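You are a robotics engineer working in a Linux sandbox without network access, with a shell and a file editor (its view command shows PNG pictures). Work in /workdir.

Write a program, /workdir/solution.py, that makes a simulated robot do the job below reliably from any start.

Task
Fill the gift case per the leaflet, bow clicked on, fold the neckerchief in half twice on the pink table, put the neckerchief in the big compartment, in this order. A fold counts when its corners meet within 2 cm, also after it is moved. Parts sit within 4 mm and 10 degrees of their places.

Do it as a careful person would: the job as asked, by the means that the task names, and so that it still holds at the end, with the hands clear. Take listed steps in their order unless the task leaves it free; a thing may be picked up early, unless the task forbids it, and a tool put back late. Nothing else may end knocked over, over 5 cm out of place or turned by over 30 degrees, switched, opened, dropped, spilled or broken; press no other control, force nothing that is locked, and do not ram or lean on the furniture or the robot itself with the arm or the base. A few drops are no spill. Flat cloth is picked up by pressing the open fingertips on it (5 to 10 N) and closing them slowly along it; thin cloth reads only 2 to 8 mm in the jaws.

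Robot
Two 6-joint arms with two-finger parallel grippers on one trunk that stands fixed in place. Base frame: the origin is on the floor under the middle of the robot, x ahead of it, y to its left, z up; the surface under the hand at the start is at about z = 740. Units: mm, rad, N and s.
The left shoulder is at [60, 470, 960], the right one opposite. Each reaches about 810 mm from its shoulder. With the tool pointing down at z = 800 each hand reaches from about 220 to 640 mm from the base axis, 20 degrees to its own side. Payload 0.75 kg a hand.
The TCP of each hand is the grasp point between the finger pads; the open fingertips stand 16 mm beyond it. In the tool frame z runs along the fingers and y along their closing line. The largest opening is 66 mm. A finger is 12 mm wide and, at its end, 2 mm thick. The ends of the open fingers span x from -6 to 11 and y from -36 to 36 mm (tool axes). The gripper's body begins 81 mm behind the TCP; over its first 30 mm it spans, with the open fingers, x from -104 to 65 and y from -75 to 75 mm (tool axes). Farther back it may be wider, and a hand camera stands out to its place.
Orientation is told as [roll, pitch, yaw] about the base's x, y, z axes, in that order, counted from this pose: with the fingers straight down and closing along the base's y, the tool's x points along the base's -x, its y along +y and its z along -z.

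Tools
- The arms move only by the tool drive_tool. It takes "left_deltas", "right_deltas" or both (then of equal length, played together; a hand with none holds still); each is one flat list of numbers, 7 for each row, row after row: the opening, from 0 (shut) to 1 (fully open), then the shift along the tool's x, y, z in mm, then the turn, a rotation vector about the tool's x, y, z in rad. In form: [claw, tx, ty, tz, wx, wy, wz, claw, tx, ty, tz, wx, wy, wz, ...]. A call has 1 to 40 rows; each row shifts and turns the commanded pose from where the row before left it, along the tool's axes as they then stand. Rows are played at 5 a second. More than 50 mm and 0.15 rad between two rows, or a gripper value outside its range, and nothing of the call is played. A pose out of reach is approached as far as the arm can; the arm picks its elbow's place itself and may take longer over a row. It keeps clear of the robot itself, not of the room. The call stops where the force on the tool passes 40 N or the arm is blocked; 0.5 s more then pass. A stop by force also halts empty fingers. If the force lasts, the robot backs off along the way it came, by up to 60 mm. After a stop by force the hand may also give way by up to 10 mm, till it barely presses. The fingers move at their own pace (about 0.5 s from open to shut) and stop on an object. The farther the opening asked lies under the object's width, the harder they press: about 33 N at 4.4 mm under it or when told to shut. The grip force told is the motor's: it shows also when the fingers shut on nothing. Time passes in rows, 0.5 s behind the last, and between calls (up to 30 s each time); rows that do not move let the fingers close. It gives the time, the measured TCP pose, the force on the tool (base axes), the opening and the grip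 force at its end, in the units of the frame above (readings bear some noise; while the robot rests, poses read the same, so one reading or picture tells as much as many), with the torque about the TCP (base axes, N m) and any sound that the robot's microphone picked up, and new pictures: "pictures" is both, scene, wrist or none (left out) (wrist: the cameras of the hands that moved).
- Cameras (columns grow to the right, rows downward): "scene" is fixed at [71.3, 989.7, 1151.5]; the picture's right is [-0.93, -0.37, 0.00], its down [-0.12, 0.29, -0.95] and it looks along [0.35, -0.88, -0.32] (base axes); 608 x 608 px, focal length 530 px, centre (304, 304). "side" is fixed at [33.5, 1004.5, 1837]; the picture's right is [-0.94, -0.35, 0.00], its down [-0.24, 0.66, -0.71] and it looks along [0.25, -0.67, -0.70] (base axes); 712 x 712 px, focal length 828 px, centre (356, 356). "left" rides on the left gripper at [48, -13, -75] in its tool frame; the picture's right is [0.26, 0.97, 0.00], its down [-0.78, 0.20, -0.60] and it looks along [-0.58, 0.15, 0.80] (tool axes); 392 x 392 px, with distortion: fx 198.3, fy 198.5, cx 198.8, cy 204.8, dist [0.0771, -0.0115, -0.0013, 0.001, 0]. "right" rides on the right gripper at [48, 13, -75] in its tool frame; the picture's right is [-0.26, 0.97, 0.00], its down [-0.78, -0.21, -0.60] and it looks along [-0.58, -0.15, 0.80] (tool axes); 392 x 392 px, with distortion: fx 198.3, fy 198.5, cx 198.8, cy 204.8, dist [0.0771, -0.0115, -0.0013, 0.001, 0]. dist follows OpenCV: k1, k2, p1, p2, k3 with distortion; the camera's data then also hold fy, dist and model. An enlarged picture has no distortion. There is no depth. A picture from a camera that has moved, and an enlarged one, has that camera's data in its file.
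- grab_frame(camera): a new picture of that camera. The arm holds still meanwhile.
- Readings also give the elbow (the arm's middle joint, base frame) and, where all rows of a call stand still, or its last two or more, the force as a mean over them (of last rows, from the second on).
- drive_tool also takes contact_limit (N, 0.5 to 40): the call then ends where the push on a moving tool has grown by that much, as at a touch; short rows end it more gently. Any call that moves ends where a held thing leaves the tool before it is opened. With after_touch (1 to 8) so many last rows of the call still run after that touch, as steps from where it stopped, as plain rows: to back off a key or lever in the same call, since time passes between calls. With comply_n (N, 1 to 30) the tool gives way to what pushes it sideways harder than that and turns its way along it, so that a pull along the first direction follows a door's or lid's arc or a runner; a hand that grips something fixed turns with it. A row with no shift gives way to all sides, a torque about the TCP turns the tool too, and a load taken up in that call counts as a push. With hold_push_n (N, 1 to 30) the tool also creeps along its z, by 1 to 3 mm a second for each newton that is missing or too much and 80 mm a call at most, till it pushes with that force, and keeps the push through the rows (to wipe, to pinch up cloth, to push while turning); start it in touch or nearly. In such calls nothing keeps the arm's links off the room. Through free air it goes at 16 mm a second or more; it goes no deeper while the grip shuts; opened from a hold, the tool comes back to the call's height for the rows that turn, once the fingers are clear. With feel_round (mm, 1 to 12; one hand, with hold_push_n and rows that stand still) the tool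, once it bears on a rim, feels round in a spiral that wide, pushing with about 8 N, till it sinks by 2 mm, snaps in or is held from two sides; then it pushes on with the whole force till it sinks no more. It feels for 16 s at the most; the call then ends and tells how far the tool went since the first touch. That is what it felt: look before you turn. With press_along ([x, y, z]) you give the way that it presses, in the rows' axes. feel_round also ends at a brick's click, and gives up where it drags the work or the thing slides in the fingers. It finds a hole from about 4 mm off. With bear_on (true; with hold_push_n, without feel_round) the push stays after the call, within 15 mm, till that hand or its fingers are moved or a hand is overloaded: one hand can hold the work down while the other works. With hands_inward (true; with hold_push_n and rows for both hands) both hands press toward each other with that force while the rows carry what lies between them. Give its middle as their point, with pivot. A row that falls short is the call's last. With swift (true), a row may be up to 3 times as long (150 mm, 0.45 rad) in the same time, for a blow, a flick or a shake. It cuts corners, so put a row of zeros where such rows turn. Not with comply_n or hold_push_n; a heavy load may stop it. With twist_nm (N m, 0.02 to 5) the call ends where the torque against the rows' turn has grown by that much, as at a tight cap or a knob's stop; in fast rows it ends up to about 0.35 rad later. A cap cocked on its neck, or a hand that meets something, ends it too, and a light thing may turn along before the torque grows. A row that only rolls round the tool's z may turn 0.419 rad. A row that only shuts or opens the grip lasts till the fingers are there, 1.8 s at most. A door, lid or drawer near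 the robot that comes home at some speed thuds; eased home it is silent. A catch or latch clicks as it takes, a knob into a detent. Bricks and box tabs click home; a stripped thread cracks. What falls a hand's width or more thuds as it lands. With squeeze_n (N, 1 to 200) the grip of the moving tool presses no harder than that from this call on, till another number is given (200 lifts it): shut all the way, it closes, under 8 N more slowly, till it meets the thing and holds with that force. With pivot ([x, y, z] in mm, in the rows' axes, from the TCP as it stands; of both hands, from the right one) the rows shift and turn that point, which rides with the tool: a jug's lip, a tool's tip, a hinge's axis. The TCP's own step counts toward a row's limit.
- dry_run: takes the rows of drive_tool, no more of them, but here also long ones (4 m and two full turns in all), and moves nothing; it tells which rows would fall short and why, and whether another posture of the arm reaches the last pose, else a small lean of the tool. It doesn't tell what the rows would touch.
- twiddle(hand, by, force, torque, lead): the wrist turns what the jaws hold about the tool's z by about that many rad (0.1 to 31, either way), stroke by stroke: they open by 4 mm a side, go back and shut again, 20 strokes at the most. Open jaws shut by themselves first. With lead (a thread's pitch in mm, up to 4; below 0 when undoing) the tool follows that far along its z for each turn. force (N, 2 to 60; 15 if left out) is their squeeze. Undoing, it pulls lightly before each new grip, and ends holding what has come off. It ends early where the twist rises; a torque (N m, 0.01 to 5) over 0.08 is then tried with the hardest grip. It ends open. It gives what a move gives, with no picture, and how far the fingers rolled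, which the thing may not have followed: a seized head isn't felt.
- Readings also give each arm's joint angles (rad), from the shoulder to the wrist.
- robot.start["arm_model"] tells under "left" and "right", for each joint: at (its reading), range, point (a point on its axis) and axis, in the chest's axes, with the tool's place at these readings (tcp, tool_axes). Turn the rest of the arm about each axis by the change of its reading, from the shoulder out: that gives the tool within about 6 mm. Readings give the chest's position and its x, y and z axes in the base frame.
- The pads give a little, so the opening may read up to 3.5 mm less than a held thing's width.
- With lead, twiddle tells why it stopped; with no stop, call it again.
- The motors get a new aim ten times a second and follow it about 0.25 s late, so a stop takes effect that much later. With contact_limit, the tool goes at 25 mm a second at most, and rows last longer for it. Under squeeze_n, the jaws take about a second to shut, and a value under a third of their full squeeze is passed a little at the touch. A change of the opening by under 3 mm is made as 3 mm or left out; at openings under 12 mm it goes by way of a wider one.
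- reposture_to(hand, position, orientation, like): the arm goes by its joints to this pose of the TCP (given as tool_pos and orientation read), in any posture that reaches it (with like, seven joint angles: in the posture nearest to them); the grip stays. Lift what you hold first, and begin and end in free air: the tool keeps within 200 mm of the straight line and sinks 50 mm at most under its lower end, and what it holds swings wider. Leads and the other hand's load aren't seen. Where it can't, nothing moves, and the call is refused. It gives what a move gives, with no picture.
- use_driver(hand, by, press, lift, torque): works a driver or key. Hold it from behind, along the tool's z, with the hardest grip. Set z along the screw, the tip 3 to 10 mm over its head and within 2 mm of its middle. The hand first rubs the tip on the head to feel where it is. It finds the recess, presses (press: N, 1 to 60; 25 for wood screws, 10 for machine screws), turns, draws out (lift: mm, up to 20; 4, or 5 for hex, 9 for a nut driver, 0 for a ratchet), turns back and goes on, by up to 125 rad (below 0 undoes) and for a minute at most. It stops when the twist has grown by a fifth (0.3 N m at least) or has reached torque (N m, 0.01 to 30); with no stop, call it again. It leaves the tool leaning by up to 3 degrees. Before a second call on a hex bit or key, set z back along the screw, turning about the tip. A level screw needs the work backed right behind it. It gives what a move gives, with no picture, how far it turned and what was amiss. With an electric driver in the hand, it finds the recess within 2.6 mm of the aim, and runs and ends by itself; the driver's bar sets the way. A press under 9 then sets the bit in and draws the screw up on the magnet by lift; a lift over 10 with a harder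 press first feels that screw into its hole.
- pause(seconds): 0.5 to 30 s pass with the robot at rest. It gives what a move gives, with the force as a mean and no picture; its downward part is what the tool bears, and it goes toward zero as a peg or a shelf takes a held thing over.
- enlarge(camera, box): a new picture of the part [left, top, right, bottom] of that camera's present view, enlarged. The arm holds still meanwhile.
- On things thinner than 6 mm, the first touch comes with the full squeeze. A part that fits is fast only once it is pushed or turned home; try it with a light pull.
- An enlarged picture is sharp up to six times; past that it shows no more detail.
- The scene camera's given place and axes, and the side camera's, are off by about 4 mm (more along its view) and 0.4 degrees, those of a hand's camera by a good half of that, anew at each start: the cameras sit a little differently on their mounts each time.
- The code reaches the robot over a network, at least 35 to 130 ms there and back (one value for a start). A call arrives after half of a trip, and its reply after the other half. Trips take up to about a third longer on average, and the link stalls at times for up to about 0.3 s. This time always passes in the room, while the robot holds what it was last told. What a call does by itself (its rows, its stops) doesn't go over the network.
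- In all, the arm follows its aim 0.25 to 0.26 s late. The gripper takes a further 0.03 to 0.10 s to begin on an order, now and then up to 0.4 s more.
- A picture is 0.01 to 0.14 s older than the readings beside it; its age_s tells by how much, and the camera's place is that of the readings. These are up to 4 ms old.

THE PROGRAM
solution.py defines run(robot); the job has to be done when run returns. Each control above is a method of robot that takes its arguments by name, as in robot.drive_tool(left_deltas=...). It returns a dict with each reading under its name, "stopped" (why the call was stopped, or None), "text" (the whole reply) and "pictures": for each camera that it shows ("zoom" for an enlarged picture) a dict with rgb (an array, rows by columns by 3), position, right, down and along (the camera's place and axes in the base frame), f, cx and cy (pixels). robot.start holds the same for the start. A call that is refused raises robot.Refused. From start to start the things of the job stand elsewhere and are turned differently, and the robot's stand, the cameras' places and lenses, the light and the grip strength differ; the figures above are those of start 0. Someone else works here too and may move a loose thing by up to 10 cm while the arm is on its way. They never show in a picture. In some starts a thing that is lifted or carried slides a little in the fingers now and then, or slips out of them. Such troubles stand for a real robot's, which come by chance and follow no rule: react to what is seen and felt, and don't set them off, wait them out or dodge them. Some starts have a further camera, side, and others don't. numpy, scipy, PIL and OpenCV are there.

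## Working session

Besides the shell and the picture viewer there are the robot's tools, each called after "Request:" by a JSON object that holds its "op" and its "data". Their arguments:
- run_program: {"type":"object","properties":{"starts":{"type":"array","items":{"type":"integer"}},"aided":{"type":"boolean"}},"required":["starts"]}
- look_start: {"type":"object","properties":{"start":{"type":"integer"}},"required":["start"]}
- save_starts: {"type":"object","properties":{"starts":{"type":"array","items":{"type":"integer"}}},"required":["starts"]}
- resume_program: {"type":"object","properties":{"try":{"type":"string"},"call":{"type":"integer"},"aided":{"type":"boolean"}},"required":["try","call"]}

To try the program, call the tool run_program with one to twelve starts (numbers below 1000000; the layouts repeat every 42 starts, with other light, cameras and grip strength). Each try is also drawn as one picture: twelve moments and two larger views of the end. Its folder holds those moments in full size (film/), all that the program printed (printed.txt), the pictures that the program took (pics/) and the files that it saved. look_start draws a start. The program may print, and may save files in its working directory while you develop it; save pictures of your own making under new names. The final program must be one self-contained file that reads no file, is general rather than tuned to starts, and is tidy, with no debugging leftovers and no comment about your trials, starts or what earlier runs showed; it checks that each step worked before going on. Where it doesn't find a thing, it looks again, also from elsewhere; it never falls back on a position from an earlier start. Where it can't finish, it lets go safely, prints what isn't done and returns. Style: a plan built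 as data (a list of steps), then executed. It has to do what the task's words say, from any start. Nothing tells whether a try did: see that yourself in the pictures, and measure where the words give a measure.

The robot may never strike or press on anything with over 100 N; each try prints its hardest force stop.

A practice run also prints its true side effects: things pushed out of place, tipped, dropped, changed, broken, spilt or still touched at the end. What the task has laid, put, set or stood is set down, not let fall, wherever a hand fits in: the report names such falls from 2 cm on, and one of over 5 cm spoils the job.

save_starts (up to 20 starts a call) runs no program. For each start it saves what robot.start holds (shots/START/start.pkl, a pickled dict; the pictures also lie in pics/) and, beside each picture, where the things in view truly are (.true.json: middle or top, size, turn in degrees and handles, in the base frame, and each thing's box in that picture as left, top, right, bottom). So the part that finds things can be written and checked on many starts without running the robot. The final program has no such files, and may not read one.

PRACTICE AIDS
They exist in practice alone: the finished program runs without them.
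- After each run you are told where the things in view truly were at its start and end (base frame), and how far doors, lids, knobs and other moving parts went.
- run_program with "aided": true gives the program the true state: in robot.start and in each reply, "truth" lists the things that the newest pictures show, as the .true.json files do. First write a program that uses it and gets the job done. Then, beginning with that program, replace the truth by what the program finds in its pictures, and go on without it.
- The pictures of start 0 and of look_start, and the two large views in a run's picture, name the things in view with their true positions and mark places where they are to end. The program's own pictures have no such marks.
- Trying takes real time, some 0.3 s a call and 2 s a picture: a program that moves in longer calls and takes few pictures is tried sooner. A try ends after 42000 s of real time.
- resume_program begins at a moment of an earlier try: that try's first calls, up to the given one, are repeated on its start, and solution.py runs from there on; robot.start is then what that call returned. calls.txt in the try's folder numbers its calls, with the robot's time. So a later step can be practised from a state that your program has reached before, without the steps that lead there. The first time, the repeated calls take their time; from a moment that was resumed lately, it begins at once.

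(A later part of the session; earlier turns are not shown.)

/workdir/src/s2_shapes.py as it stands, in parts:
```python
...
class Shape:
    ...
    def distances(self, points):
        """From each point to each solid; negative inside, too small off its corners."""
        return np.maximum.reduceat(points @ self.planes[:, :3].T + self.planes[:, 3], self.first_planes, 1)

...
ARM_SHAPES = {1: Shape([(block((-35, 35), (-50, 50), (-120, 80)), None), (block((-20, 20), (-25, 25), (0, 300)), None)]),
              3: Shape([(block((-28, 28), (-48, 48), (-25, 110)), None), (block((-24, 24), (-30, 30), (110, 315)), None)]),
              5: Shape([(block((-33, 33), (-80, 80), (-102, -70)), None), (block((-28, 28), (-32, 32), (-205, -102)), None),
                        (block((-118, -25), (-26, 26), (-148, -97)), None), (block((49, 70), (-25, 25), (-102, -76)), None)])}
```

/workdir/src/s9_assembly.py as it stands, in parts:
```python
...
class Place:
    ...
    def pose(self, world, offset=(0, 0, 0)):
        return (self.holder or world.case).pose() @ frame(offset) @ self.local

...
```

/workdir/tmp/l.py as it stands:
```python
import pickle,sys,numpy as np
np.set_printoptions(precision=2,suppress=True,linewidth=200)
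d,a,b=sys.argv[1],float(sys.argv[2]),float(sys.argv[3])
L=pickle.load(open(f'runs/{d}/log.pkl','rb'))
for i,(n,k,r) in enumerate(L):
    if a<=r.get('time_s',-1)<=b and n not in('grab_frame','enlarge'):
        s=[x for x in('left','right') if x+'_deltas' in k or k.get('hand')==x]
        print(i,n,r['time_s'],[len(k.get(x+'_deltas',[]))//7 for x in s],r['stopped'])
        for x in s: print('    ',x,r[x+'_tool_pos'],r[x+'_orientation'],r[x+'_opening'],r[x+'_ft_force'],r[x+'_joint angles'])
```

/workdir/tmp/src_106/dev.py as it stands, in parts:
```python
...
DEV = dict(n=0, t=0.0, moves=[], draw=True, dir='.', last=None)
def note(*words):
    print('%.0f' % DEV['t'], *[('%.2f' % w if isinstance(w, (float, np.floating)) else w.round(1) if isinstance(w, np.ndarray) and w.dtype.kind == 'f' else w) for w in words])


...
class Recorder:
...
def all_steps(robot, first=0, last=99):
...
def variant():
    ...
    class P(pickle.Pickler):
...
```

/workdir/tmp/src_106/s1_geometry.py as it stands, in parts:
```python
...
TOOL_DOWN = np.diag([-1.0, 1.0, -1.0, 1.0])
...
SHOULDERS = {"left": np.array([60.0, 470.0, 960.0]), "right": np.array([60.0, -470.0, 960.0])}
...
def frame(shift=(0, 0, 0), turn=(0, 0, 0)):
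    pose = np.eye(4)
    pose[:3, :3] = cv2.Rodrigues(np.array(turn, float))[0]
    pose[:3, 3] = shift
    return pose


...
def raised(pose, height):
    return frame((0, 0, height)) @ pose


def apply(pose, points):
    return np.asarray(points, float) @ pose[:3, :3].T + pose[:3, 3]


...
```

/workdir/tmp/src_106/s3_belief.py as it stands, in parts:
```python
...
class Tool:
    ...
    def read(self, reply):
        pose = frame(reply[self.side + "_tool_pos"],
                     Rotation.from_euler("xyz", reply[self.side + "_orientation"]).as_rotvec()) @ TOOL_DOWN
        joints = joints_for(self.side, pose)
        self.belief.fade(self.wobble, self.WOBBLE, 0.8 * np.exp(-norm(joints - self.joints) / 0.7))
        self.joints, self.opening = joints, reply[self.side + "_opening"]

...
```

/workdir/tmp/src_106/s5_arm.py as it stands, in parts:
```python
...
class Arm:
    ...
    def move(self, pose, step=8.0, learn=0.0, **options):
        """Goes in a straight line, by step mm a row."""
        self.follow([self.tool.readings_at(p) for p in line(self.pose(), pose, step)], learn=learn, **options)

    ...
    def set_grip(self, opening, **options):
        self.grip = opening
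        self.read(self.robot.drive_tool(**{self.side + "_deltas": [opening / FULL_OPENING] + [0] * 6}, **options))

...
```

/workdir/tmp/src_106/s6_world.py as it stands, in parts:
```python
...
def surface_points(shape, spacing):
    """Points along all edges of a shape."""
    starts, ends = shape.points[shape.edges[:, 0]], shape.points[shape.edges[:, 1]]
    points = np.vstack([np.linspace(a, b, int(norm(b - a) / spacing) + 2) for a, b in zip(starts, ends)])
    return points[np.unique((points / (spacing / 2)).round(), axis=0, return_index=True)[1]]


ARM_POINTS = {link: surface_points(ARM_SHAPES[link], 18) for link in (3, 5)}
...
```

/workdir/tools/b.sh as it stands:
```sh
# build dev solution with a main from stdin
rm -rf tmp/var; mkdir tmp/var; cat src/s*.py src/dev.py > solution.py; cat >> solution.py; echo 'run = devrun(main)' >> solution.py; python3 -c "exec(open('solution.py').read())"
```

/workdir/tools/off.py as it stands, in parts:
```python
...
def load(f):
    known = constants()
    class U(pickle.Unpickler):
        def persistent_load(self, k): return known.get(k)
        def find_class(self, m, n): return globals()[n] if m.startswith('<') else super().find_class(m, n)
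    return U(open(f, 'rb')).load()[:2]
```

Request:
{"op": "run_program", "data": {"starts": [1,12,7,8], "aided": true}}

```text
start 1: the program ran to its end; ended at 404 s after 287 calls; force stops 0; side effects: none; picture: runs/108_start1/film.png
truly, at the start (base frame, mm): long divider middle [415.0, 202.0, 765.0], turned 0.0 degrees; short divider middle [285.0, 333.0, 765.0], turned -90.0 degrees; short divider middle [285.0, 297.0, 765.0], turned -90.0 degrees; short divider middle [285.0, 261.0, 765.0], turned -90.0 degrees; greeting card middle [285.0, 369.0, 767.0], turned 0.0 degrees; soap box middle [642.0, 387.0, 779.0], turned -51.0 degrees; rose water bottle middle [327.0, 462.0, 785.0], turned -22.0 degrees; amber oil bottle middle [364.0, 338.0, 785.0], turned 147.0 degrees; incense box middle [543.0, 365.0, 779.0], turned -153.0 degrees; red bow middle [650.0, 154.0, 752.0], turned 178.0 degrees; neckerchief middle [415.0, -256.0, 740.0], its own corners [[257.0, -75.0, 740.0], [234.0, -414.0, 740.0], [573.0, -437.0, 740.0], [596.0, -98.0, 740.0]], 100% lying open; pink table top [580.0, -70.0, 740.0], turned -90.0 degrees; big compartment top [447.0, 45.0, 746.0], turned -90.0 degrees; gift case middle [415.0, 45.0, 765.0], turned -90.0 degrees
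truly, at the end (base frame, mm): long divider middle [415.0, 202.0, 765.0], turned 0.0 degrees; short divider middle [285.0, 333.0, 765.0], turned -90.0 degrees; short divider middle [285.0, 297.0, 765.0], turned -90.0 degrees; short divider middle [285.0, 261.0, 765.0], turned -90.0 degrees; greeting card middle [285.0, 369.0, 767.0], turned 0.0 degrees; soap box middle [289.0, 141.0, 785.0], turned 180.0 degrees; rose water bottle middle [327.0, 462.0, 785.0], turned -22.0 degrees; amber oil bottle middle [364.0, 338.0, 785.0], turned 147.0 degrees; incense box middle [289.0, -12.0, 785.0], turned 91.0 degrees; red bow middle [535.0, 65.0, 788.0], turned 91.0 degrees; neckerchief middle [415.0, -256.0, 740.0], its own corners [[257.0, -75.0, 740.0], [234.0, -414.0, 740.0], [573.0, -437.0, 740.0], [596.0, -98.0, 740.0]], 100% lying open; pink table top [580.0, -70.0, 740.0], turned -90.0 degrees; big compartment top [428.0, 65.0, 746.0], turned -90.0 degrees; gift case middle [396.0, 65.0, 765.0], turned -90.0 degrees; gift case leaflet middle [800.0, -11.0, 873.0], turned -89.0 degrees

start 12: the program ran to its end; ended at 454 s after 328 calls; force stops 0; side effects: none; picture: runs/108_start12/film.png
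truly, at the start (base frame, mm): long divider middle [415.0, 202.0, 765.0], turned 0.0 degrees; short divider middle [285.0, 333.0, 765.0], turned -90.0 degrees; short divider middle [285.0, 297.0, 765.0], turned -90.0 degrees; short divider middle [285.0, 261.0, 765.0], turned -90.0 degrees; greeting card middle [285.0, 369.0, 767.0], turned 0.0 degrees; soap box middle [592.0, 340.0, 779.0], turned 129.0 degrees; rose water bottle middle [537.0, 272.0, 785.0], turned -84.0 degrees; amber oil bottle middle [710.0, 227.0, 785.0], turned 23.0 degrees; incense box middle [259.0, 215.0, 779.0], turned 64.0 degrees; red bow middle [439.0, 466.0, 752.0], turned 81.0 degrees; neckerchief middle [463.0, -318.0, 740.0], its own corners [[312.0, -131.0, 740.0], [276.0, -469.0, 740.0], [614.0, -505.0, 740.0], [650.0, -167.0, 740.0]], 100% lying open; pink table top [580.0, -70.0, 740.0], turned -90.0 degrees; big compartment top [447.0, 45.0, 746.0], turned -90.0 degrees; gift case middle [415.0, 45.0, 765.0], turned -90.0 degrees
truly, at the end (base frame, mm): long divider middle [415.0, 202.0, 765.0], turned 0.0 degrees; short divider middle [285.0, 333.0, 765.0], turned -90.0 degrees; short divider middle [285.0, 297.0, 765.0], turned -90.0 degrees; short divider middle [285.0, 261.0, 765.0], turned -90.0 degrees; greeting card middle [532.0, 8.0, 799.0], turned -90.0 degrees; soap box middle [287.0, 142.0, 785.0], turned 90.0 degrees; rose water bottle middle [537.0, 272.0, 785.0], turned -84.0 degrees; amber oil bottle middle [710.0, 227.0, 785.0], turned 23.0 degrees; incense box middle [287.0, -9.0, 785.0], turned 0.0 degrees; red bow middle [435.0, 424.0, 752.0], turned 118.0 degrees; neckerchief middle [463.0, -318.0, 740.0], its own corners [[312.0, -131.0, 740.0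], [276.0, -469.0, 740.0], [614.0, -505.0, 740.0], [650.0, -167.0, 740.0]], 100% lying open; pink table top [580.0, -70.0, 740.0], turned -90.0 degrees; big compartment top [426.0, 67.0, 746.0], turned -90.0 degrees; gift case middle [394.0, 67.0, 765.0], turned -90.0 degrees

start 7: the program ran to its end; ended at 429 s after 298 calls; force stops 0; side effects: none; picture: runs/108_start7/film.png
truly, at the start (base frame, mm): long divider middle [415.0, 202.0, 765.0], turned 0.0 degrees; short divider middle [285.0, 333.0, 765.0], turned -90.0 degrees; short divider middle [285.0, 297.0, 765.0], turned -90.0 degrees; short divider middle [285.0, 261.0, 765.0], turned -90.0 degrees; greeting card middle [285.0, 369.0, 767.0], turned 0.0 degrees; soap box middle [471.0, 279.0, 779.0], turned 174.0 degrees; rose water bottle middle [379.0, 380.0, 785.0], turned -135.0 degrees; amber oil bottle middle [669.0, 220.0, 785.0], turned -114.0 degrees; incense box middle [470.0, 474.0, 779.0], turned -65.0 degrees; red bow middle [510.0, 358.0, 752.0], turned -21.0 degrees; neckerchief middle [431.0, -298.0, 740.0], its own corners [[276.0, -114.0, 740.0], [247.0, -453.0, 740.0], [586.0, -482.0, 740.0], [615.0, -143.0, 740.0]], 100% lying open; pink table top [580.0, -70.0, 740.0], turned -90.0 degrees; big compartment top [447.0, 45.0, 746.0], turned -90.0 degrees; gift case middle [415.0, 45.0, 765.0], turned -90.0 degrees
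truly, at the end (base frame, mm): long divider middle [415.0, 202.0, 765.0], turned 0.0 degrees; short divider middle [285.0, 333.0, 765.0], turned -90.0 degrees; short divider middle [285.0, 297.0, 765.0], turned -90.0 degrees; short divider middle [285.0, 261.0, 765.0], turned -90.0 degrees; greeting card middle [285.0, 369.0, 767.0], turned 0.0 degrees; soap box middle [288.0, 139.0, 785.0], turned -180.0 degrees; rose water bottle middle [379.0, 380.0, 785.0], turned -135.0 degrees; amber oil bottle middle [669.0, 220.0, 785.0], turned -114.0 degrees; incense box middle [288.0, -12.0, 785.0], turned -89.0 degrees; red bow middle [461.0, 415.0, 752.0], turned -32.0 degrees; neckerchief middle [431.0, -298.0, 740.0], its own corners [[276.0, -114.0, 740.0], [247.0, -453.0, 740.0], [586.0, -482.0, 740.0], [615.0, -143.0, 740.0]], 100% lying open; pink table top [580.0, -70.0, 740.0], turned -90.0 degrees; big compartment top [427.0, 65.0, 746.0], turned -90.0 degrees; gift case middle [396.0, 65.0, 765.0], turned -90.0 degrees

start 8: the program ran to its end; ended at 444 s after 325 calls; force stops 0; side effects: none; picture: runs/108_start8/film.png
truly, at the start (base frame, mm): long divider middle [415.0, 202.0, 765.0], turned 0.0 degrees; short divider middle [285.0, 333.0, 765.0], turned -90.0 degrees; short divider middle [285.0, 297.0, 765.0], turned -90.0 degrees; short divider middle [285.0, 261.0, 765.0], turned -90.0 degrees; greeting card middle [285.0, 369.0, 767.0], turned 0.0 degrees; soap box middle [547.0, 302.0, 779.0], turned -98.0 degrees; rose water bottle middle [600.0, 227.0, 785.0], turned 114.0 degrees; amber oil bottle middle [311.0, 457.0, 785.0], turned -39.0 degrees; incense box middle [390.0, 319.0, 779.0], turned -162.0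 degrees; red bow middle [669.0, 400.0, 752.0], turned 19.0 degrees; neckerchief middle [445.0, -333.0, 740.0], its own corners [[258.0, -181.0, 740.0], [293.0, -520.0, 740.0], [632.0, -485.0, 740.0], [597.0, -146.0, 740.0]], 100% lying open; pink table top [580.0, -70.0, 740.0], turned -90.0 degrees; big compartment top [447.0, 45.0, 746.0], turned -90.0 degrees; gift case middle [415.0, 45.0, 765.0], turned -90.0 degrees
truly, at the end (base frame, mm): long divider middle [415.0, 202.0, 765.0], turned 0.0 degrees; short divider middle [285.0, 333.0, 765.0], turned -90.0 degrees; short divider middle [285.0, 297.0, 765.0], turned -90.0 degrees; short divider middle [285.0, 261.0, 765.0], turned -90.0 degrees; greeting card middle [534.0, 6.0, 799.0], turned 90.0 degrees; soap box middle [286.0, 143.0, 785.0], turned -90.0 degrees; rose water bottle middle [600.0, 227.0, 785.0], turned 114.0 degrees; amber oil bottle middle [311.0, 457.0, 785.0], turned -39.0 degrees; incense box middle [288.0, -7.0, 785.0], turned 90.0 degrees; red bow middle [535.0, 66.0, 788.0], turned 0.0 degrees; neckerchief middle [445.0, -333.0, 740.0], its own corners [[258.0, -181.0, 740.0], [293.0, -520.0, 740.0], [632.0, -485.0, 740.0], [597.0, -146.0, 740.0]], 100% lying open; big compartment top [428.0, 66.0, 746.0], turned -90.0 degrees; gift case middle [396.0, 66.0, 765.0], turned -90.0 degrees; gift case leaflet middle [758.0, 120.0, 873.0], turned -88.0 degrees
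```

```bash
cd /workdir && for f in runs/108_*/out.txt; do echo $f; grep -E "DROPPED|WRITING|TROUBLE|SEATED|FAILED|Error|push|take " $f | cut -c1-125 | sed -E 's/(take [a-z]+ [a-z]+ [a-z]+).*\]/\1/; s/case \[.*//; s/SEATED (.....) (\w+) .*true/SEATED \1 \2/' | tr '\n' ';'; echo; done
```

```text
runs/108_start1/out.txt
83 take incense box left 0.00;97 DROPPED [([535.0, 528.0, 759.0], 124.0, 90)];97 TROUBLE dropped;122 take incense box left 40.00;138 WRITING 1.29 33.56;138 TROUBLE it lies the other way round;142 take incense box left 30.00;152 WRITING 28.45 4.04;178 SEATED incen True [ 1.2 -1.5  0. ] yaw 91.0 tilt 0 ;178 take soap box left 0.00;200 DROPPED [([497.0, 425.0, 779.0], -95.0, 0)];200 TROUBLE dropped;226 take soap box left 0.00;257 SEATED soap  True [1.2 0.5 0. ] yaw 180.0 tilt 0 ;260 TROUBLE no way to grasp it;280 TROUBLE no way to grasp it;302 TROUBLE no way to grasp it;322 TROUBLE no way to grasp it;322 FAILED greeting card;322 take red bow left 30.00;341 DROPPED [([483.0, 463.0, 752.0], 120.0, 0)];341 TROUBLE dropped;369 take red bow left 15.00;399 push 10 0.90 [-0.5  1.3 12.3] ;400 push 16 -0.08 [-2.4  2.9 16.7] snap;404 SEATED red b True [0.4 0.  0. ] yaw 91.0 tilt 0 ;
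runs/108_start12/out.txt
82 take incense box left 0.00;84 TROUBLE it has been moved;84 take incense box left 0.00;104 DROPPED [([483.0, 342.0, 779.0], 92.0, 0)];104 TROUBLE dropped;130 take incense box left 0.00;164 SEATED incen True [ 1.2 -0.5  0. ] yaw 0.0 tilt 0 ;167 take soap box left 0.00;186 DROPPED [([509.0, 394.0, 779.0], -168.0, 0)];186 TROUBLE dropped;211 take soap box left 0.00;244 SEATED soap  True [ 1.2 -0.5  0. ] yaw 90.0 tilt 0 ;247 take greeting card left 35.00;263 DROPPED [([492.0, 383.0, 761.0], -47.0, 0)];263 TROUBLE dropped;288 take greeting card left 35.00;324 SEATED greet True [-0.6  1.   0. ] yaw -90.0 tilt 0 ;327 take red bow left 15.00;346 DROPPED [([435.0, 424.0, 752.0], 118.0, 180)];346 TROUBLE dropped;376 take red bow left 15.00;385 TROUBLE it is not where it was;410 take red bow left 15.00;419 TROUBLE it is not where it was;444 take red bow left 15.00;453 TROUBLE it is not where it was;453 FAILED bow;
runs/108_start7/out.txt
80 take incense box left 0.00;95 DROPPED [([467.0, 488.0, 779.0], -33.0, 0)];95 TROUBLE dropped;121 take incense box left 0.00;157 SEATED incen True [ 0.2 -1.5  0. ] yaw -89.0 tilt 0 ;160 take soap box left 0.00;178 DROPPED [([473.0, 493.0, 779.0], -125.0, 0)];178 TROUBLE dropped;203 take soap box left 0.00;235 SEATED soap  True [ 0.2 -1.5  0. ] yaw -180.0 tilt 0 ;238 TROUBLE no way to grasp it;257 TROUBLE no way to grasp it;276 TROUBLE no way to grasp it;296 TROUBLE no way to grasp it;296 FAILED greeting card;296 take red bow left 15.00;313 DROPPED [([461.0, 415.0, 752.0], -32.0, 180), ([468.0, 414.0, 756.0], -39.0, 147)];313 TROUBLE dropped;339 take red bow left 15.00;351 TROUBLE it is not where it was;377 take red bow left 15.00;390 TROUBLE it is not where it was;416 take red bow left 15.00;428 TROUBLE it is not where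 it was;428 FAILED bow;
runs/108_start8/out.txt
82 take incense box left 0.00;98 DROPPED [([487.0, 503.0, 779.0], 148.0, 0)];98 TROUBLE dropped;122 take incense box left 0.00;157 SEATED incen True [0.2 2.5 0. ] yaw 90.0 tilt 0 ;160 take soap box left 0.00;176 DROPPED [([493.0, 420.0, 779.0], -40.0, 0)];176 TROUBLE dropped;201 take soap box left 0.00;236 SEATED soap  True [-1.8  1.5  0. ] yaw -90.0 tilt 0 ;238 take greeting card left 30.00;255 DROPPED [([473.0, 425.0, 741.0], -55.0, 90)];255 TROUBLE dropped;281 take greeting card left 0.00;291 WRITING 9.23 48.80;291 TROUBLE it lies the other way round;295 take greeting card left 0.00;300 WRITING 50.42 8.10;318 take greeting card right 54.54;357 SEATED greet True [-0.6  0.   0. ] yaw 90.0 tilt 0 ;360 take red bow left 20.00;381 DROPPED [([483.0, 476.0, 752.0], 28.0, 0)];381 TROUBLE dropped;408 take red bow left 10.00;439 push 10 0.20 [-1.   1.6 11.6] snap;444 SEATED red b True [0.4 0.  0. ] yaw 0.0 tilt 0 ;
```

```bash
cd /workdir && cat > tmp/miss.py <<'E'
def main(robot):
    DEV.update(draw=False, checkpoints=True, shots=False)
    globals()['TRIES'] = 3
    k = variant(); old = gather; n = [0]
    def missing(pinches):
        old(pinches); n[0] += 1
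        if n[0] == (2, 3, 1, 4, 2, 3)[k]:
            arm = pinches[-1].arm
            note('FORCED MISS', arm.side)
            for g, up in ((8, 20), (0, 0)):
                with contextlib.suppress(Trouble):
                    arm.set_grip(g); up and arm.move(raised(arm.pose(), up))
    globals()['gather'] = missing
    all_steps(robot, 12)
E
sh tools/b.sh < tmp/miss.py; cat tools/g.sh
```

```text
n=$(ls runs | tail -1 | cut -d_ -f1); for d in runs/${n}_*; do echo "== ${d#runs/}"; grep -E "(REL|END|CASE|SLID)[124] gap|TROUBLE|STOP|FAILED${1:+|$1}" $d/out.txt | cut -d' ' -f2- | sed -E 's/ gap//; s/ xy [0-9]+//; s/\],\[/ /g; s/[][]+/ /g' | tr -s ' ' | cut -c1-90; grep -A30 Traceback $d/out.txt | grep -v "^ *[~^]" | tail -5 | head -3; done
```

Request:
{"op": "run_program", "data": {"starts": [25,9,17,18,2,6], "aided": true}}

```text
start 25: the program ran to its end; ended at 531 s after 297 calls; force stops 0; side effects: none; picture: runs/109_start25/film.png
truly, at the start (base frame, mm): long divider middle [415.0, 202.0, 765.0], turned 0.0 degrees; short divider middle [285.0, 333.0, 765.0], turned -90.0 degrees; short divider middle [285.0, 297.0, 765.0], turned -90.0 degrees; short divider middle [285.0, 261.0, 765.0], turned -90.0 degrees; greeting card middle [285.0, 369.0, 767.0], turned 0.0 degrees; soap box middle [406.0, 509.0, 779.0], turned -132.0 degrees; rose water bottle middle [467.0, 264.0, 785.0], turned 103.0 degrees; amber oil bottle middle [514.0, 431.0, 785.0], turned 120.0 degrees; incense box middle [260.0, 414.0, 779.0], turned 17.0 degrees; red bow middle [434.0, 408.0, 752.0], turned 46.0 degrees; neckerchief middle [414.0, -252.0, 740.0], its own corners [[250.0, -76.0, 740.0], [238.0, -416.0, 740.0], [578.0, -428.0,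 740.0], [590.0, -88.0, 740.0]], 100% lying open; pink table top [580.0, -70.0, 740.0], turned -90.0 degrees; big compartment top [447.0, 45.0, 746.0], turned -90.0 degrees; gift case middle [415.0, 45.0, 765.0], turned -90.0 degrees; gift case leaflet middle [717.0, 114.0, 873.0], turned -94.0 degrees
truly, at the end (base frame, mm): long divider middle [415.0, 202.0, 765.0], turned 0.0 degrees; short divider middle [285.0, 333.0, 765.0], turned -90.0 degrees; short divider middle [285.0, 297.0, 765.0], turned -90.0 degrees; short divider middle [285.0, 261.0, 765.0], turned -90.0 degrees; greeting card middle [285.0, 369.0, 767.0], turned 0.0 degrees; soap box middle [406.0, 509.0, 779.0], turned -132.0 degrees; rose water bottle middle [467.0, 264.0, 785.0], turned 103.0 degrees; amber oil bottle middle [514.0, 431.0, 785.0], turned 120.0 degrees; incense box middle [260.0, 414.0, 779.0], turned 17.0 degrees; red bow middle [434.0, 408.0, 752.0], turned 46.0 degrees; neckerchief middle [423.0, 65.0, 749.0], its own corners [[369.0, 2.0, 747.0], [373.0, -14.0, 748.0], [363.0, 1.0, 750.0], [369.0, 3.0, 746.0]], 20% lying open; pink table top [580.0, -70.0, 740.0], turned -90.0 degrees; big compartment top [428.0, 66.0, 746.0], turned -90.0 degrees; gift case middle [396.0, 66.0, 765.0], turned -90.0 degrees; gift case leaflet middle [717.0, 114.0, 873.0], turned -94.0 degrees

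start 9: the program ran to its end; ended at 534 s after 300 calls; force stops 0; side effects: none; picture: runs/109_start9/film.png
truly, at the start (base frame, mm): long divider middle [415.0, 202.0, 765.0], turned 0.0 degrees; short divider middle [285.0, 333.0, 765.0], turned -90.0 degrees; short divider middle [285.0, 297.0, 765.0], turned -90.0 degrees; short divider middle [285.0, 261.0, 765.0], turned -90.0 degrees; greeting card middle [285.0, 369.0, 767.0], turned 0.0 degrees; soap box middle [463.0, 302.0, 779.0], turned 13.0 degrees; rose water bottle middle [481.0, 430.0, 785.0], turned -144.0 degrees; amber oil bottle middle [585.0, 247.0, 785.0], turned 162.0 degrees; incense box middle [626.0, 356.0, 779.0], turned -103.0 degrees; red bow middle [371.0, 318.0, 752.0], turned 40.0 degrees; neckerchief middle [457.0, -299.0, 740.0], its own corners [[335.0, -92.0, 740.0], [250.0, -421.0, 740.0], [579.0, -506.0, 740.0], [664.0, -177.0, 743.0]], 100% lying open; pink table top [580.0, -70.0, 740.0], turned -90.0 degrees; big compartment top [447.0, 45.0, 746.0], turned -90.0 degrees; gift case middle [415.0, 45.0, 765.0], turned -90.0 degrees; gift case leaflet middle [721.0, -24.0, 873.0], turned -98.0 degrees
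truly, at the end (base frame, mm): long divider middle [415.0, 202.0, 765.0], turned 0.0 degrees; short divider middle [285.0, 333.0, 765.0], turned -90.0 degrees; short divider middle [285.0, 297.0, 765.0], turned -90.0 degrees; short divider middle [285.0, 261.0, 765.0], turned -90.0 degrees; greeting card middle [285.0, 369.0, 767.0], turned 0.0 degrees; soap box middle [463.0, 302.0, 779.0], turned 13.0 degrees; rose water bottle middle [481.0, 430.0, 785.0], turned -144.0 degrees; amber oil bottle middle [585.0, 247.0, 785.0], turned 162.0 degrees; incense box middle [626.0, 356.0, 779.0], turned -103.0 degrees; red bow middle [371.0, 318.0, 752.0], turned 40.0 degrees; neckerchief middle [414.0, 66.0, 751.0], its own corners [[357.0, 2.0, 746.0], [358.0, 3.0, 747.0], [352.0, -6.0, 748.0], [351.0, 8.0, 746.0]], 17% lying open; big compartment top [426.0, 66.0, 746.0], turned -90.0 degrees; gift case middle [395.0, 66.0, 765.0], turned -90.0 degrees; gift case leaflet middle [721.0, -24.0, 873.0], turned -98.0 degrees

start 17: the program ran to its end; ended at 420 s after 239 calls; force stops 0; side effects: none; picture: runs/109_start17/film.png
truly, at the start (base frame, mm): long divider middle [415.0, 202.0, 765.0], turned 0.0 degrees; short divider middle [285.0, 333.0, 765.0], turned -90.0 degrees; short divider middle [285.0, 297.0, 765.0], turned -90.0 degrees; short divider middle [285.0, 261.0, 765.0], turned -90.0 degrees; greeting card middle [285.0, 369.0, 767.0], turned 0.0 degrees; soap box middle [437.0, 489.0, 779.0], turned 96.0 degrees; rose water bottle middle [450.0, 307.0, 785.0], turned -84.0 degrees; amber oil bottle middle [458.0, 409.0, 785.0], turned 64.0 degrees; incense box middle [650.0, 324.0, 779.0], turned 66.0 degrees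; red bow middle [556.0, 283.0, 752.0], turned -3.0 degrees; neckerchief middle [465.0, -291.0, 740.0], its own corners [[280.0, -138.0, 740.0], [313.0, -476.0, 740.0], [651.0, -443.0, 740.0], [618.0, -106.0, 743.0]], 100% lying open; pink table top [580.0, -70.0, 740.0], turned -90.0 degrees; big compartment top [447.0, 45.0, 746.0], turned -90.0 degrees; gift case middle [415.0, 45.0, 765.0], turned -90.0 degrees; gift case leaflet middle [695.0, -72.0, 873.0], turned -89.0 degrees
truly, at the end (base frame, mm): long divider middle [415.0, 202.0, 765.0], turned 0.0 degrees; short divider middle [285.0, 333.0, 765.0], turned -90.0 degrees; short divider middle [285.0, 297.0, 765.0], turned -90.0 degrees; short divider middle [285.0, 261.0, 765.0], turned -90.0 degrees; greeting card middle [285.0, 369.0, 767.0], turned 0.0 degrees; soap box middle [437.0, 489.0, 779.0], turned 96.0 degrees; rose water bottle middle [450.0, 307.0, 785.0], turned -84.0 degrees; amber oil bottle middle [458.0, 409.0, 785.0], turned 64.0 degrees; incense box middle [650.0, 324.0, 779.0], turned 66.0 degrees; red bow middle [556.0, 283.0, 752.0], turned -3.0 degrees; neckerchief middle [426.0, -217.0, 743.0], its own corners [[591.0, -266.0, 741.0], [268.0, -276.0, 745.0], [265.0, -268.0, 740.0], [593.0, -265.0, 740.0]], 46% lying open; pink table top [580.0, -70.0, 740.0], turned -90.0 degrees; big compartment top [426.0, 66.0, 746.0], turned -90.0 degrees; gift case middle [395.0, 66.0, 765.0], turned -90.0 degrees; gift case leaflet middle [695.0, -72.0, 873.0], turned -89.0 degrees

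start 18: the program ran to its end; ended at 239 s after 140 calls; force stops 0; side effects: none; picture: runs/109_start18/film.png
truly, at the start (base frame, mm): long divider middle [415.0, 202.0, 765.0], turned 0.0 degrees; short divider middle [285.0, 333.0, 765.0], turned -90.0 degrees; short divider middle [285.0, 297.0, 765.0], turned -90.0 degrees; short divider middle [285.0, 261.0, 765.0], turned -90.0 degrees; greeting card middle [285.0, 369.0, 767.0], turned 0.0 degrees; soap box middle [613.0, 341.0, 779.0], turned -69.0 degrees; rose water bottle middle [410.0, 388.0, 785.0], turned 171.0 degrees; amber oil bottle middle [331.0, 481.0, 785.0], turned -145.0 degrees; incense box middle [415.0, 261.0, 779.0], turned -44.0 degrees; red bow middle [520.0, 366.0, 752.0], turned 172.0 degrees; neckerchief middle [404.0, -292.0, 740.0], its own corners [[263.0, -97.0, 740.0], [209.0, -433.0, 740.0], [545.0, -487.0, 740.0], [599.0, -151.0, 740.0]], 100% lying open; pink table top [580.0, -70.0, 740.0], turned -90.0 degrees; big compartment top [447.0, 45.0, 746.0], turned -90.0 degrees; gift case middle [415.0, 45.0, 765.0], turned -90.0 degrees; gift case leaflet middle [720.0, 29.0, 873.0], turned -92.0 degrees
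truly, at the end (base frame, mm): long divider middle [415.0, 202.0, 765.0], turned 0.0 degrees; short divider middle [285.0, 333.0, 765.0], turned -90.0 degrees; short divider middle [285.0, 297.0, 765.0], turned -90.0 degrees; short divider middle [285.0, 261.0, 765.0], turned -90.0 degrees; greeting card middle [285.0, 369.0, 767.0], turned 0.0 degrees; soap box middle [613.0, 341.0, 779.0], turned -69.0 degrees; rose water bottle middle [410.0, 388.0, 785.0], turned 171.0 degrees; amber oil bottle middle [331.0, 481.0, 785.0], turned -145.0 degrees; incense box middle [415.0, 261.0, 779.0], turned -44.0 degrees; red bow middle [520.0, 366.0, 752.0], turned 172.0 degrees; neckerchief middle [438.0, -308.0, 742.0], its own corners [[324.0, -150.0, 747.0], [324.0, -471.0, 752.0], [606.0, -474.0, 740.0], [599.0, -134.0, 740.0]], 90% lying open; pink table top [580.0, -70.0, 740.0], turned -90.0 degrees; big compartment top [428.0, 63.0, 746.0], turned -90.0 degrees

start 2: the program ran to its end; ended at 510 s after 294 calls; force stops 0; side effects: none; picture: runs/109_start2/film.png
truly, at the start (base frame, mm): long divider middle [415.0, 202.0, 765.0], turned 0.0 degrees; short divider middle [285.0, 333.0, 765.0], turned -90.0 degrees; short divider middle [285.0, 297.0, 765.0], turned -90.0 degrees; short divider middle [285.0, 261.0, 765.0], turned -90.0 degrees; greeting card middle [285.0, 369.0, 767.0], turned 0.0 degrees; soap box middle [607.0, 222.0, 779.0], turned -27.0 degrees; rose water bottle middle [262.0, 216.0, 785.0], turned -51.0 degrees; amber oil bottle middle [616.0, 100.0, 785.0], turned -101.0 degrees; incense box middle [536.0, 399.0, 779.0], turned -3.0 degrees; red bow middle [424.0, 315.0, 752.0], turned 129.0 degrees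; neckerchief middle [470.0, -294.0, 740.0], its own corners [[274.0, -155.0, 740.0], [331.0, -490.0, 740.0], [666.0, -433.0, 740.0], [609.0, -98.0, 740.0]], 100% lying open; pink table top [580.0, -70.0, 740.0], turned -90.0 degrees; big compartment top [447.0, 45.0, 746.0], turned -90.0 degrees; gift case middle [415.0, 45.0, 765.0], turned -90.0 degrees
truly, at the end (base frame, mm): long divider middle [415.0, 202.0, 765.0], turned 0.0 degrees; short divider middle [285.0, 333.0, 765.0], turned -90.0 degrees; short divider middle [285.0, 297.0, 765.0], turned -90.0 degrees; short divider middle [285.0, 261.0, 765.0], turned -90.0 degrees; greeting card middle [285.0, 369.0, 767.0], turned 0.0 degrees; soap box middle [607.0, 222.0, 779.0], turned -27.0 degrees; rose water bottle middle [262.0, 216.0, 785.0], turned -51.0 degrees; amber oil bottle middle [616.0, 100.0, 785.0], turned -101.0 degrees; incense box middle [536.0, 399.0, 779.0], turned -3.0 degrees; red bow middle [424.0, 315.0, 752.0], turned 129.0 degrees; neckerchief middle [423.0, 68.0, 750.0], its own corners [[352.0, 12.0, 746.0], [361.0, 13.0, 755.0], [366.0, 18.0, 752.0], [364.0, 6.0, 746.0]], 20% lying open; big compartment top [426.0, 67.0, 746.0], turned -90.0 degrees; gift case middle [395.0, 67.0, 765.0], turned -90.0 degrees

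start 6: the program ran to its end; ended at 361 s after 197 calls; force stops 0; side effects: none; picture: runs/109_start6/film.png
truly, at the start (base frame, mm): long divider middle [415.0, 202.0, 765.0], turned 0.0 degrees; short divider middle [285.0, 333.0, 765.0], turned -90.0 degrees; short divider middle [285.0, 297.0, 765.0], turned -90.0 degrees; short divider middle [285.0, 261.0, 765.0], turned -90.0 degrees; greeting card middle [285.0, 369.0, 767.0], turned 0.0 degrees; soap box middle [480.0, 416.0, 779.0], turned 10.0 degrees; rose water bottle middle [722.0, 339.0, 785.0], turned 175.0 degrees; amber oil bottle middle [609.0, 175.0, 785.0], turned -69.0 degrees; incense box middle [618.0, 265.0, 779.0], turned 105.0 degrees; red bow middle [475.0, 271.0, 752.0], turned -138.0 degrees; neckerchief middle [437.0, -290.0, 740.0], its own corners [[325.0, -77.0, 740.0], [224.0, -402.0, 740.0], [549.0, -503.0, 740.0], [650.0, -178.0, 740.0]], 100% lying open; pink table top [580.0, -70.0, 740.0], turned -90.0 degrees; big compartment top [447.0, 45.0, 746.0], turned -90.0 degrees; gift case middle [415.0, 45.0, 765.0], turned -90.0 degrees
truly, at the end (base frame, mm): long divider middle [415.0, 202.0, 765.0], turned 0.0 degrees; short divider middle [285.0, 333.0, 765.0], turned -90.0 degrees; short divider middle [285.0, 297.0, 765.0], turned -90.0 degrees; short divider middle [285.0, 261.0, 765.0], turned -90.0 degrees; greeting card middle [285.0, 369.0, 767.0], turned 0.0 degrees; soap box middle [480.0, 416.0, 779.0], turned 10.0 degrees; rose water bottle middle [722.0, 339.0, 785.0], turned 175.0 degrees; amber oil bottle middle [609.0, 175.0, 785.0], turned -69.0 degrees; incense box middle [618.0, 265.0, 779.0], turned 105.0 degrees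; red bow middle [475.0, 271.0, 752.0], turned -138.0 degrees; neckerchief middle [455.0, -191.0, 741.0], its own corners [[626.0, -226.0, 751.0], [303.0, -281.0, 742.0], [297.0, -277.0, 740.0], [632.0, -226.0, 740.0]], 46% lying open; pink table top [580.0, -70.0, 740.0], turned -90.0 degrees; big compartment top [426.0, 66.0, 746.0], turned -90.0 degrees; gift case middle [395.0, 66.0, 765.0], turned -90.0 degrees
```

```bash
cd /workdir && cat > tools/c.sh <<'E'
# cloth summary of a run
for f in runs/$1_*/out.txt; do echo $(echo $f | cut -d/ -f2) $(grep -hE " (REL1|REL2|END4|FLAT4|INCASE4|SLID4|TROUBLE|FORCED|FAILED|RETRY|STOP)|Error" $f | awk '/gap/{print $2,$4,($2=="REL1"||$2=="END4"||$2=="INCASE4"?$7:""),($2=="INCASE4"?$NF:"");next}{$1="";print substr($0,1,60)";"}' | tr '\n' ' '); done
E
sh tools/c.sh 109
```

```text
109_start17 TROUBLE the fingers get no hold of the neckerchief; REL1 10 [[-1,-9,1],[6,6,5]] FORCED MISS left; TROUBLE the fingers get no hold of the neckerchief; STOP ['right hand out of reach, approached as f: row 5 (row; TROUBLE the arm was stopped; STOP ['right hand out of reach, approached as f: row 5 (row; TROUBLE the arm was stopped; FAILED second fold;
109_start18 TROUBLE the fingers get no hold of the neckerchief; FORCED MISS left; TROUBLE the fingers get no hold of the neckerchief; TROUBLE a corner of the neckerchief is not to be seen; FAILED first fold;
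109_start2 FORCED MISS left; TROUBLE the fingers get no hold of the neckerchief; REL1 16 [[12,-10,0],[9,7,0]] REL2 20 END4 16 [[-5,-11,0],[-6,0,10],[-14,1,5]] FLAT4 16 INCASE4 16 [[-6,-12,0],[-7,-3,9],[-12,2,6]] 0.20
109_start25 REL1 13 [[0,-8,10],[0,4,7]] FORCED MISS right; TROUBLE the fingers get no hold of the neckerchief; REL2 23 END4 22 [[2,3,1],[19,9,1],[0,-3,3]] FLAT4 21 INCASE4 18 [[1,0,1],[17,4,2],[2,-6,4]] 0.20
109_start6 REL1 13 [[0,-7,11],[2,6,4]] FORCED MISS left; TROUBLE the fingers get no hold of the neckerchief; STOP ['right hand out of reach, approached as f: row 5 (row; TROUBLE the arm was stopped; STOP ['right hand out of reach, approached as f: row 5 (row; TROUBLE the arm was stopped; FAILED second fold;
109_start9 REL1 7 [[-6,-2,2],[-2,6,1]] REL2 16 END4 11 [[2,6,0],[0,4,4],[-1,-3,5]] FLAT4 10 FORCED MISS right; TROUBLE the fingers get no hold of the neckerchief; FLAT4 8 INCASE4 15 [[6,6,0],[5,7,1],[15,1,2]] 0.17 SLID4 14 TROUBLE it lay against a wall;
```

```bash
cd /workdir && for r in 17 18; do awk '/STEP first fold/{f=1} f' runs/109_start$r/out.txt | grep -v "candidate\|settle\|CHECKP" | cut -c1-130 | head -$((r==17?20:52)) | grep -v "PLACE"; echo; done; grep -A8 "FORCED" runs/109_start6/out.txt | cut -c1-250; python3 - <<'E'
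import pickle
log=pickle.load(open('runs/109_start6/log.pkl','rb'))
for i,(n,k,r) in enumerate(log):
    if 'out of reach' in r['text']: print(i,[l for l in r['text'].split('\n') if 'reach' in l])
E
python3 tmp/l.py 109_start6 335 362
```

```text
79 STEP first fold
89 STAGE [26.4  8.2] 3.75
97 touch right [0.6 0.2 1.5] [-4.5 -0.6  3.8] [ 0.7 -0.6  9.8]
104 STAGE [-3.9 -1. ] 1.02
109 CORNER right [[-1,0,0]]
116 CORNER left [[-1,-3,0]]
122 touch right [ 0.9 -0.2  0.2] [-7.3 -4.   0.9] [ 2.5  0.6 20.7]
131 touch left [-0.4 -0.7  0.2] [ 4.1 -2.5 10. ] [-0.2 -1.3 15.2]
134 SHUT [(1.4, 32.6), (1.0, 33.0)]
138 UPr1 [[-1,-14,3]]
first fold: the fingers get no hold of the neckerchief
144 TROUBLE the fingers get no hold of the neckerchief
154 STAGE [-22.9  -0.5] -0.30
163 touch right [1.5 0.1 1.4] [  2.6 -10.1   0.4] [-0.1  1.   7.8]
169 STAGE [-3.3  0.7] 0.40
174 CORNER right [[1,3,1]]
182 CORNER left [[-2,-1,6]]
188 touch right [1.2 0.3 0.2] [-5.9  3.2 -0.1] [-0.3 -1.1 16.9]

78 STEP first fold
88 STAGE [ 2.5 50. ] -10.74
97 touch right [1.9 1.8 1.5] [ 1.8 -8.   7.4] [-1.7 -0.8  7.5]
104 STAGE [-6.7 -1.2] 1.37
109 CORNER right [[-1,0,0]]
116 CORNER left [[-1,-2,0]]
124 touch right [ 1.  -0.1  0.3] [-5.4 -5.6  2.4] [ 3.1 -0.2  9. ]
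129 touch left [ 0.5 -0.2  0.3] [ 0.6 -0.3 -2.4] [-1.7  4.2 14.1]
132 SHUT [(1.7, 12.1), (1.7, 2.9)]
135 UPr1 [[-2,-12,6]]
first fold: the fingers get no hold of the neckerchief
141 TROUBLE the fingers get no hold of the neckerchief
152 STAGE [-21.2  -0.2] -0.04
161 touch right [2.4 0.8 1.6] [ -7.5 -10.    2.6] [0.1 0.1 8.4]
167 STAGE [-6.8 -4.2] 0.99
172 CORNER right [[-4,4,9]]
179 CORNER left [[3,-2,10]]
186 touch right [ 0.8 -0.2  0.2] [-5.7 -1.7  1.3] [-1.6 -0.6 21.2]
192 touch left [ 0.1 -0.5  0.2] [-2.5 -7.7 -2.6] [-0.5  1.4 12.3]
195 SHUT [(1.8, 8.8), (1.7, 30.9)]
197 FORCED MISS left
202 UPr1 [[-3,-9,10]]
first fold: the fingers get no hold of the neckerchief
208 TROUBLE the fingers get no hold of the neckerchief
219 STAGE [-32.1  -7.5] 2.64
228 touch right [ 0.1 -1.1  1.4] [ 3.1 -3.8 -5.7] [-0.7 -0.9  5.3]
234 STAGE [-2.8  4.2] -0.07
first fold: a corner of the neckerchief is not to be seen
239 TROUBLE a corner of the neckerchief is not to be seen
239 FAILED first fold
real 394.5701880455017 cpu 27.541993774

273 FORCED MISS left
278 UPl2 [[-11,-29,0],[-16,-25,-1]]
second fold: the fingers get no hold of the neckerchief
284 TROUBLE the fingers get no hold of the neckerchief
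284 PLACE [ 286. -145.]
296 OUTLINE [ 449.8 -164.7] 25.06 [325.  154.3] [332.  158.2]
296 STAGE [-19.8 -14.7] 12.46
303 settle 0 [ 0.1 -1.3 -0.8] [-1.2 -5.4 -0.4]
307 touch right [1.9 1.  1.3] [ 0.7 -4.4  0.8] [-2.9 -1.1  5.3]
180 ['right hand out of reach, approached as far as the arm can: row 5 (row 5: the arm would meet the other arm; short by 3.0 mm and 0.0 rad)']
197 ['right hand out of reach, approached as far as the arm can: row 5 (row 5: the arm would meet the other arm; short by 5.0 mm and 0.0 rad)']
184 drive_tool 336.6 [12] None
     right [316.7, -257.2, 865.3] [0.012, -0.047, -1.293] 47.6 [-0.7, -0.6, -1.7] [0.721, 0.133, 0.0, 2.101, -0.059, 0.916, 2.049]
185 reposture_to 337.5 [0] None
     right [317.9, -257.2, 866.1] [0.016, -0.049, -1.293] 47.6 [-3.1, -1.0, -0.3] [0.721, 0.133, 0.0, 2.098, -0.063, 0.918, 2.051]
186 drive_tool 344.3 [29] None
     left [307.6, 581.6, 975.4] [0.018, 0.068, -0.03] 48.1 [3.6, 0.3, 0.1] [-0.391, -0.206, 0.0, 2.087, -0.045, 1.318, -0.41]
187 drive_tool 347.0 [10] None
     right [451.2, -156.2, 948.3] [0.007, 0.183, -1.318] 65.8 [-3.6, -2.1, -0.7] [0.609, 0.48, 0.0, 1.272, 0.175, 1.321, 1.888]
189 drive_tool 349.2 [7] None
     right [475.2, -276.2, 948.9] [-0.004, 0.19, -1.323] 65.8 [4.9, 1.6, 0.8] [0.354, 0.365, 0.0, 1.454, 0.197, 1.311, 1.627]
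191 drive_tool 352.1 [10] None
     right [321.9, -300.2, 805.6] [-0.003, -0.049, -1.288] 37.7 [0.9, -0.2, 2.4] [0.604, 0.23, 0.0, 2.231, -0.068, 0.7, 1.943]
194 drive_tool 359.2 [30] None
     left [297.1, -149.7, 799.7] [0.04, -0.401, -1.409] 37.7 [-0.3, -0.9, 0.6] [1.192, 1.082, 0.0, 0.709, 0.054, 0.953, -0.23]
197 drive_tool 361.3 [5] None
     right [313.6, -263.0, 784.1] [-0.005, -0.054, -1.288] 37.7 [-1.8, -1.9, 1.6] [0.712, 0.33, 0.0, 2.173, -0.075, 0.667, 2.059]
```

```bash
cd /workdir && python3 tmp/l.py 109_start18 129 136; python3 tmp/l.py 109_start17 131 139; tail -12 runs/109_start6/out.txt | cut -c1-120; python3 - <<'E'
exec(open('tools/replay.py').read())
for run in ('109_start6','109_start17'):
  log=pickle.load(open('runs/%s/log.pkl'%run,'rb')); P={}
  for n,k,r in log:
    for s in SHOULDERS:
        if s+'_tool_pos' in r: P[s]=frame(r[s+'_tool_pos'],Rotation.from_euler('xyz',r[s+'_orientation']).as_rotvec())@TOOL_DOWN
    if 'meet the other' in r['text']: print(ARM_SHAPES[5].distances(apply(inv(P['left'])@P['right'],surface_points(ARM_SHAPES[5],3))).min(),ARM_SHAPES[5].distances(apply(inv(P['left'])@P['right'],ARM_POINTS[5])).min(),P['left'][:3,3],P['right'][:3,3])
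for run in ('109_start18','109_start17'):
  for n,k,r in pickle.load(open('runs/%s/log.pkl'%run,'rb')):
    if 131<r.get('time_s',0)<139: print(r['time_s'],[(r.get(s+'_opening'),r.get(s+'_finger_force')) for s in SHOULDERS])
E
```

```text
75 drive_tool 132.1 [14, 14] None
     left [267.3, -169.0, 761.4] [0.178, -0.435, -1.596] 1.7 [0.8, -5.9, 6.5] [1.267, 1.133, 0.0, 0.756, -0.047, 0.787, -0.264]
     right [283.8, -472.9, 755.7] [0.122, 0.005, -1.48] 1.7 [1.7, -0.7, 4.8] [-0.031, 0.199, 0.0, 2.665, 0.134, 0.161, 1.316]
76 drive_tool 133.4 [4, 4] None
     left [268.1, -168.9, 761.5] [0.183, -0.433, -1.599] 1.0 [-1.4, -2.2, 5.2] [1.267, 1.133, 0.0, 0.757, -0.054, 0.787, -0.264]
     right [284.0, -472.6, 755.8] [0.124, 0.007, -1.475] 1.7 [0.4, 0.6, 2.4] [-0.033, 0.199, 0.0, 2.667, 0.157, 0.157, 1.288]
77 drive_tool 135.4 [7, 7] None
     left [271.4, -167.6, 781.9] [-0.002, -0.438, -1.506] 0.2 [0.3, -0.3, -2.0] [1.215, 1.145, 0.0, 0.651, 0.155, 0.932, -0.36]
     right [287.5, -471.6, 783.3] [-0.047, -0.003, -1.475] 1.7 [-0.1, 0.2, -2.9] [0.0, 0.134, 0.0, 2.531, -0.016, 0.524, 1.487]
75 drive_tool 134.2 [14, 14] None
     left [265.7, -166.2, 758.9] [0.203, -0.4, -1.667] 1.0 [0.6, -7.5, 5.0] [1.271, 1.14, 0.0, 0.745, -0.054, 0.815, -0.328]
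     right [276.6, -478.2, 758.0] [0.183, 0.024, -1.494] 1.4 [-2.4, 1.1, 15.0] [-0.087, 0.169, 0.0, 2.73, 0.691, 0.084, 0.724]
76 drive_tool 135.6 [4, 4] None
     left [265.7, -166.2, 758.9] [0.203, -0.4, -1.667] 1.0 [1.4, -7.4, 4.8] [1.271, 1.14, 0.0, 0.745, -0.054, 0.815, -0.328]
     right [276.6, -478.3, 758.0] [0.184, 0.024, -1.498] 1.8 [-4.5, 1.5, 14.5] [-0.087, 0.169, 0.0, 2.73, 0.693, 0.084, 0.724]
77 drive_tool 137.7 [7, 7] None
     left [262.3, -166.2, 784.9] [0.028, -0.416, -1.585] 0.0 [-3.1, 7.1, 1.4] [1.229, 1.134, 0.0, 0.654, 0.14, 0.956, -0.408]
     right [280.1, -472.3, 782.7] [0.031, 0.049, -1.505] 1.4 [-0.5, 0.2, -2.9] [-0.059, 0.093, 0.0, 2.609, 0.131, 0.421, 1.326]
79 drive_tool 138.9 [2, 2] None
     left [262.6, -166.5, 785.3] [0.026, -0.417, -1.583] 33.9 [-0.3, 3.0, 1.1] [1.227, 1.138, 0.0, 0.649, 0.143, 0.96, -0.408]
     right [280.6, -472.3, 783.0] [0.03, 0.051, -1.505] 33.6 [0.1, 0.4, -3.7] [-0.059, 0.093, 0.0, 2.606, 0.131, 0.424, 1.326]
second fold: the arm was stopped
329 TROUBLE the arm was stopped
337 PLACE [ 286. -145.]
349 OUTLINE [ 462.  -180.3] 11.96 [326.4 153.5] [331.8 157.6]
349 STAGE [1.7 5.8] -0.65
352 CORNER right [[-1,-2,2],[-6,4,0]]
359 CORNER left []
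361 STOP ['right hand out of reach, approached as f: row 5 (row 5: the arm would meet the other arm; short by 5.0 mm and
second fold: the arm was stopped
361 TROUBLE the arm was stopped
361 FAILED second fold
real 656.47554063797 cpu 28.032201855
3.6583709089616434 5.117584495848291 [ 296.2 -147.   795.2] [ 311.8 -261.8  782.4]
4.293416179111844 4.437176420640526 [ 297.  -149.4  798.8] [ 313.6 -263.   784.1]
8.04793387034372 8.027496343424005 [ 269.  -157.4  801.5] [ 272.1 -264.1  786.5]
8.416104654679714 9.007401437195057 [ 269.1 -157.9  804.9] [ 273.9 -263.   786. ]
132.1 [(1.7, 2.9), (1.7, 12.1)]
133.4 [(1.0, 30.7), (1.7, 15.1)]
135.4 [(0.2, 30.7), (1.7, 15.6)]
136.6 [(34.3, 0.1), (33.7, 0.0)]
134.2 [(1.0, 33.0), (1.4, 32.6)]
135.6 [(1.0, 33.0), (1.8, 17.2)]
137.7 [(0.0, 33.0), (1.4, 17.2)]
138.9 [(33.9, 0.0), (33.6, 0.1)]
```

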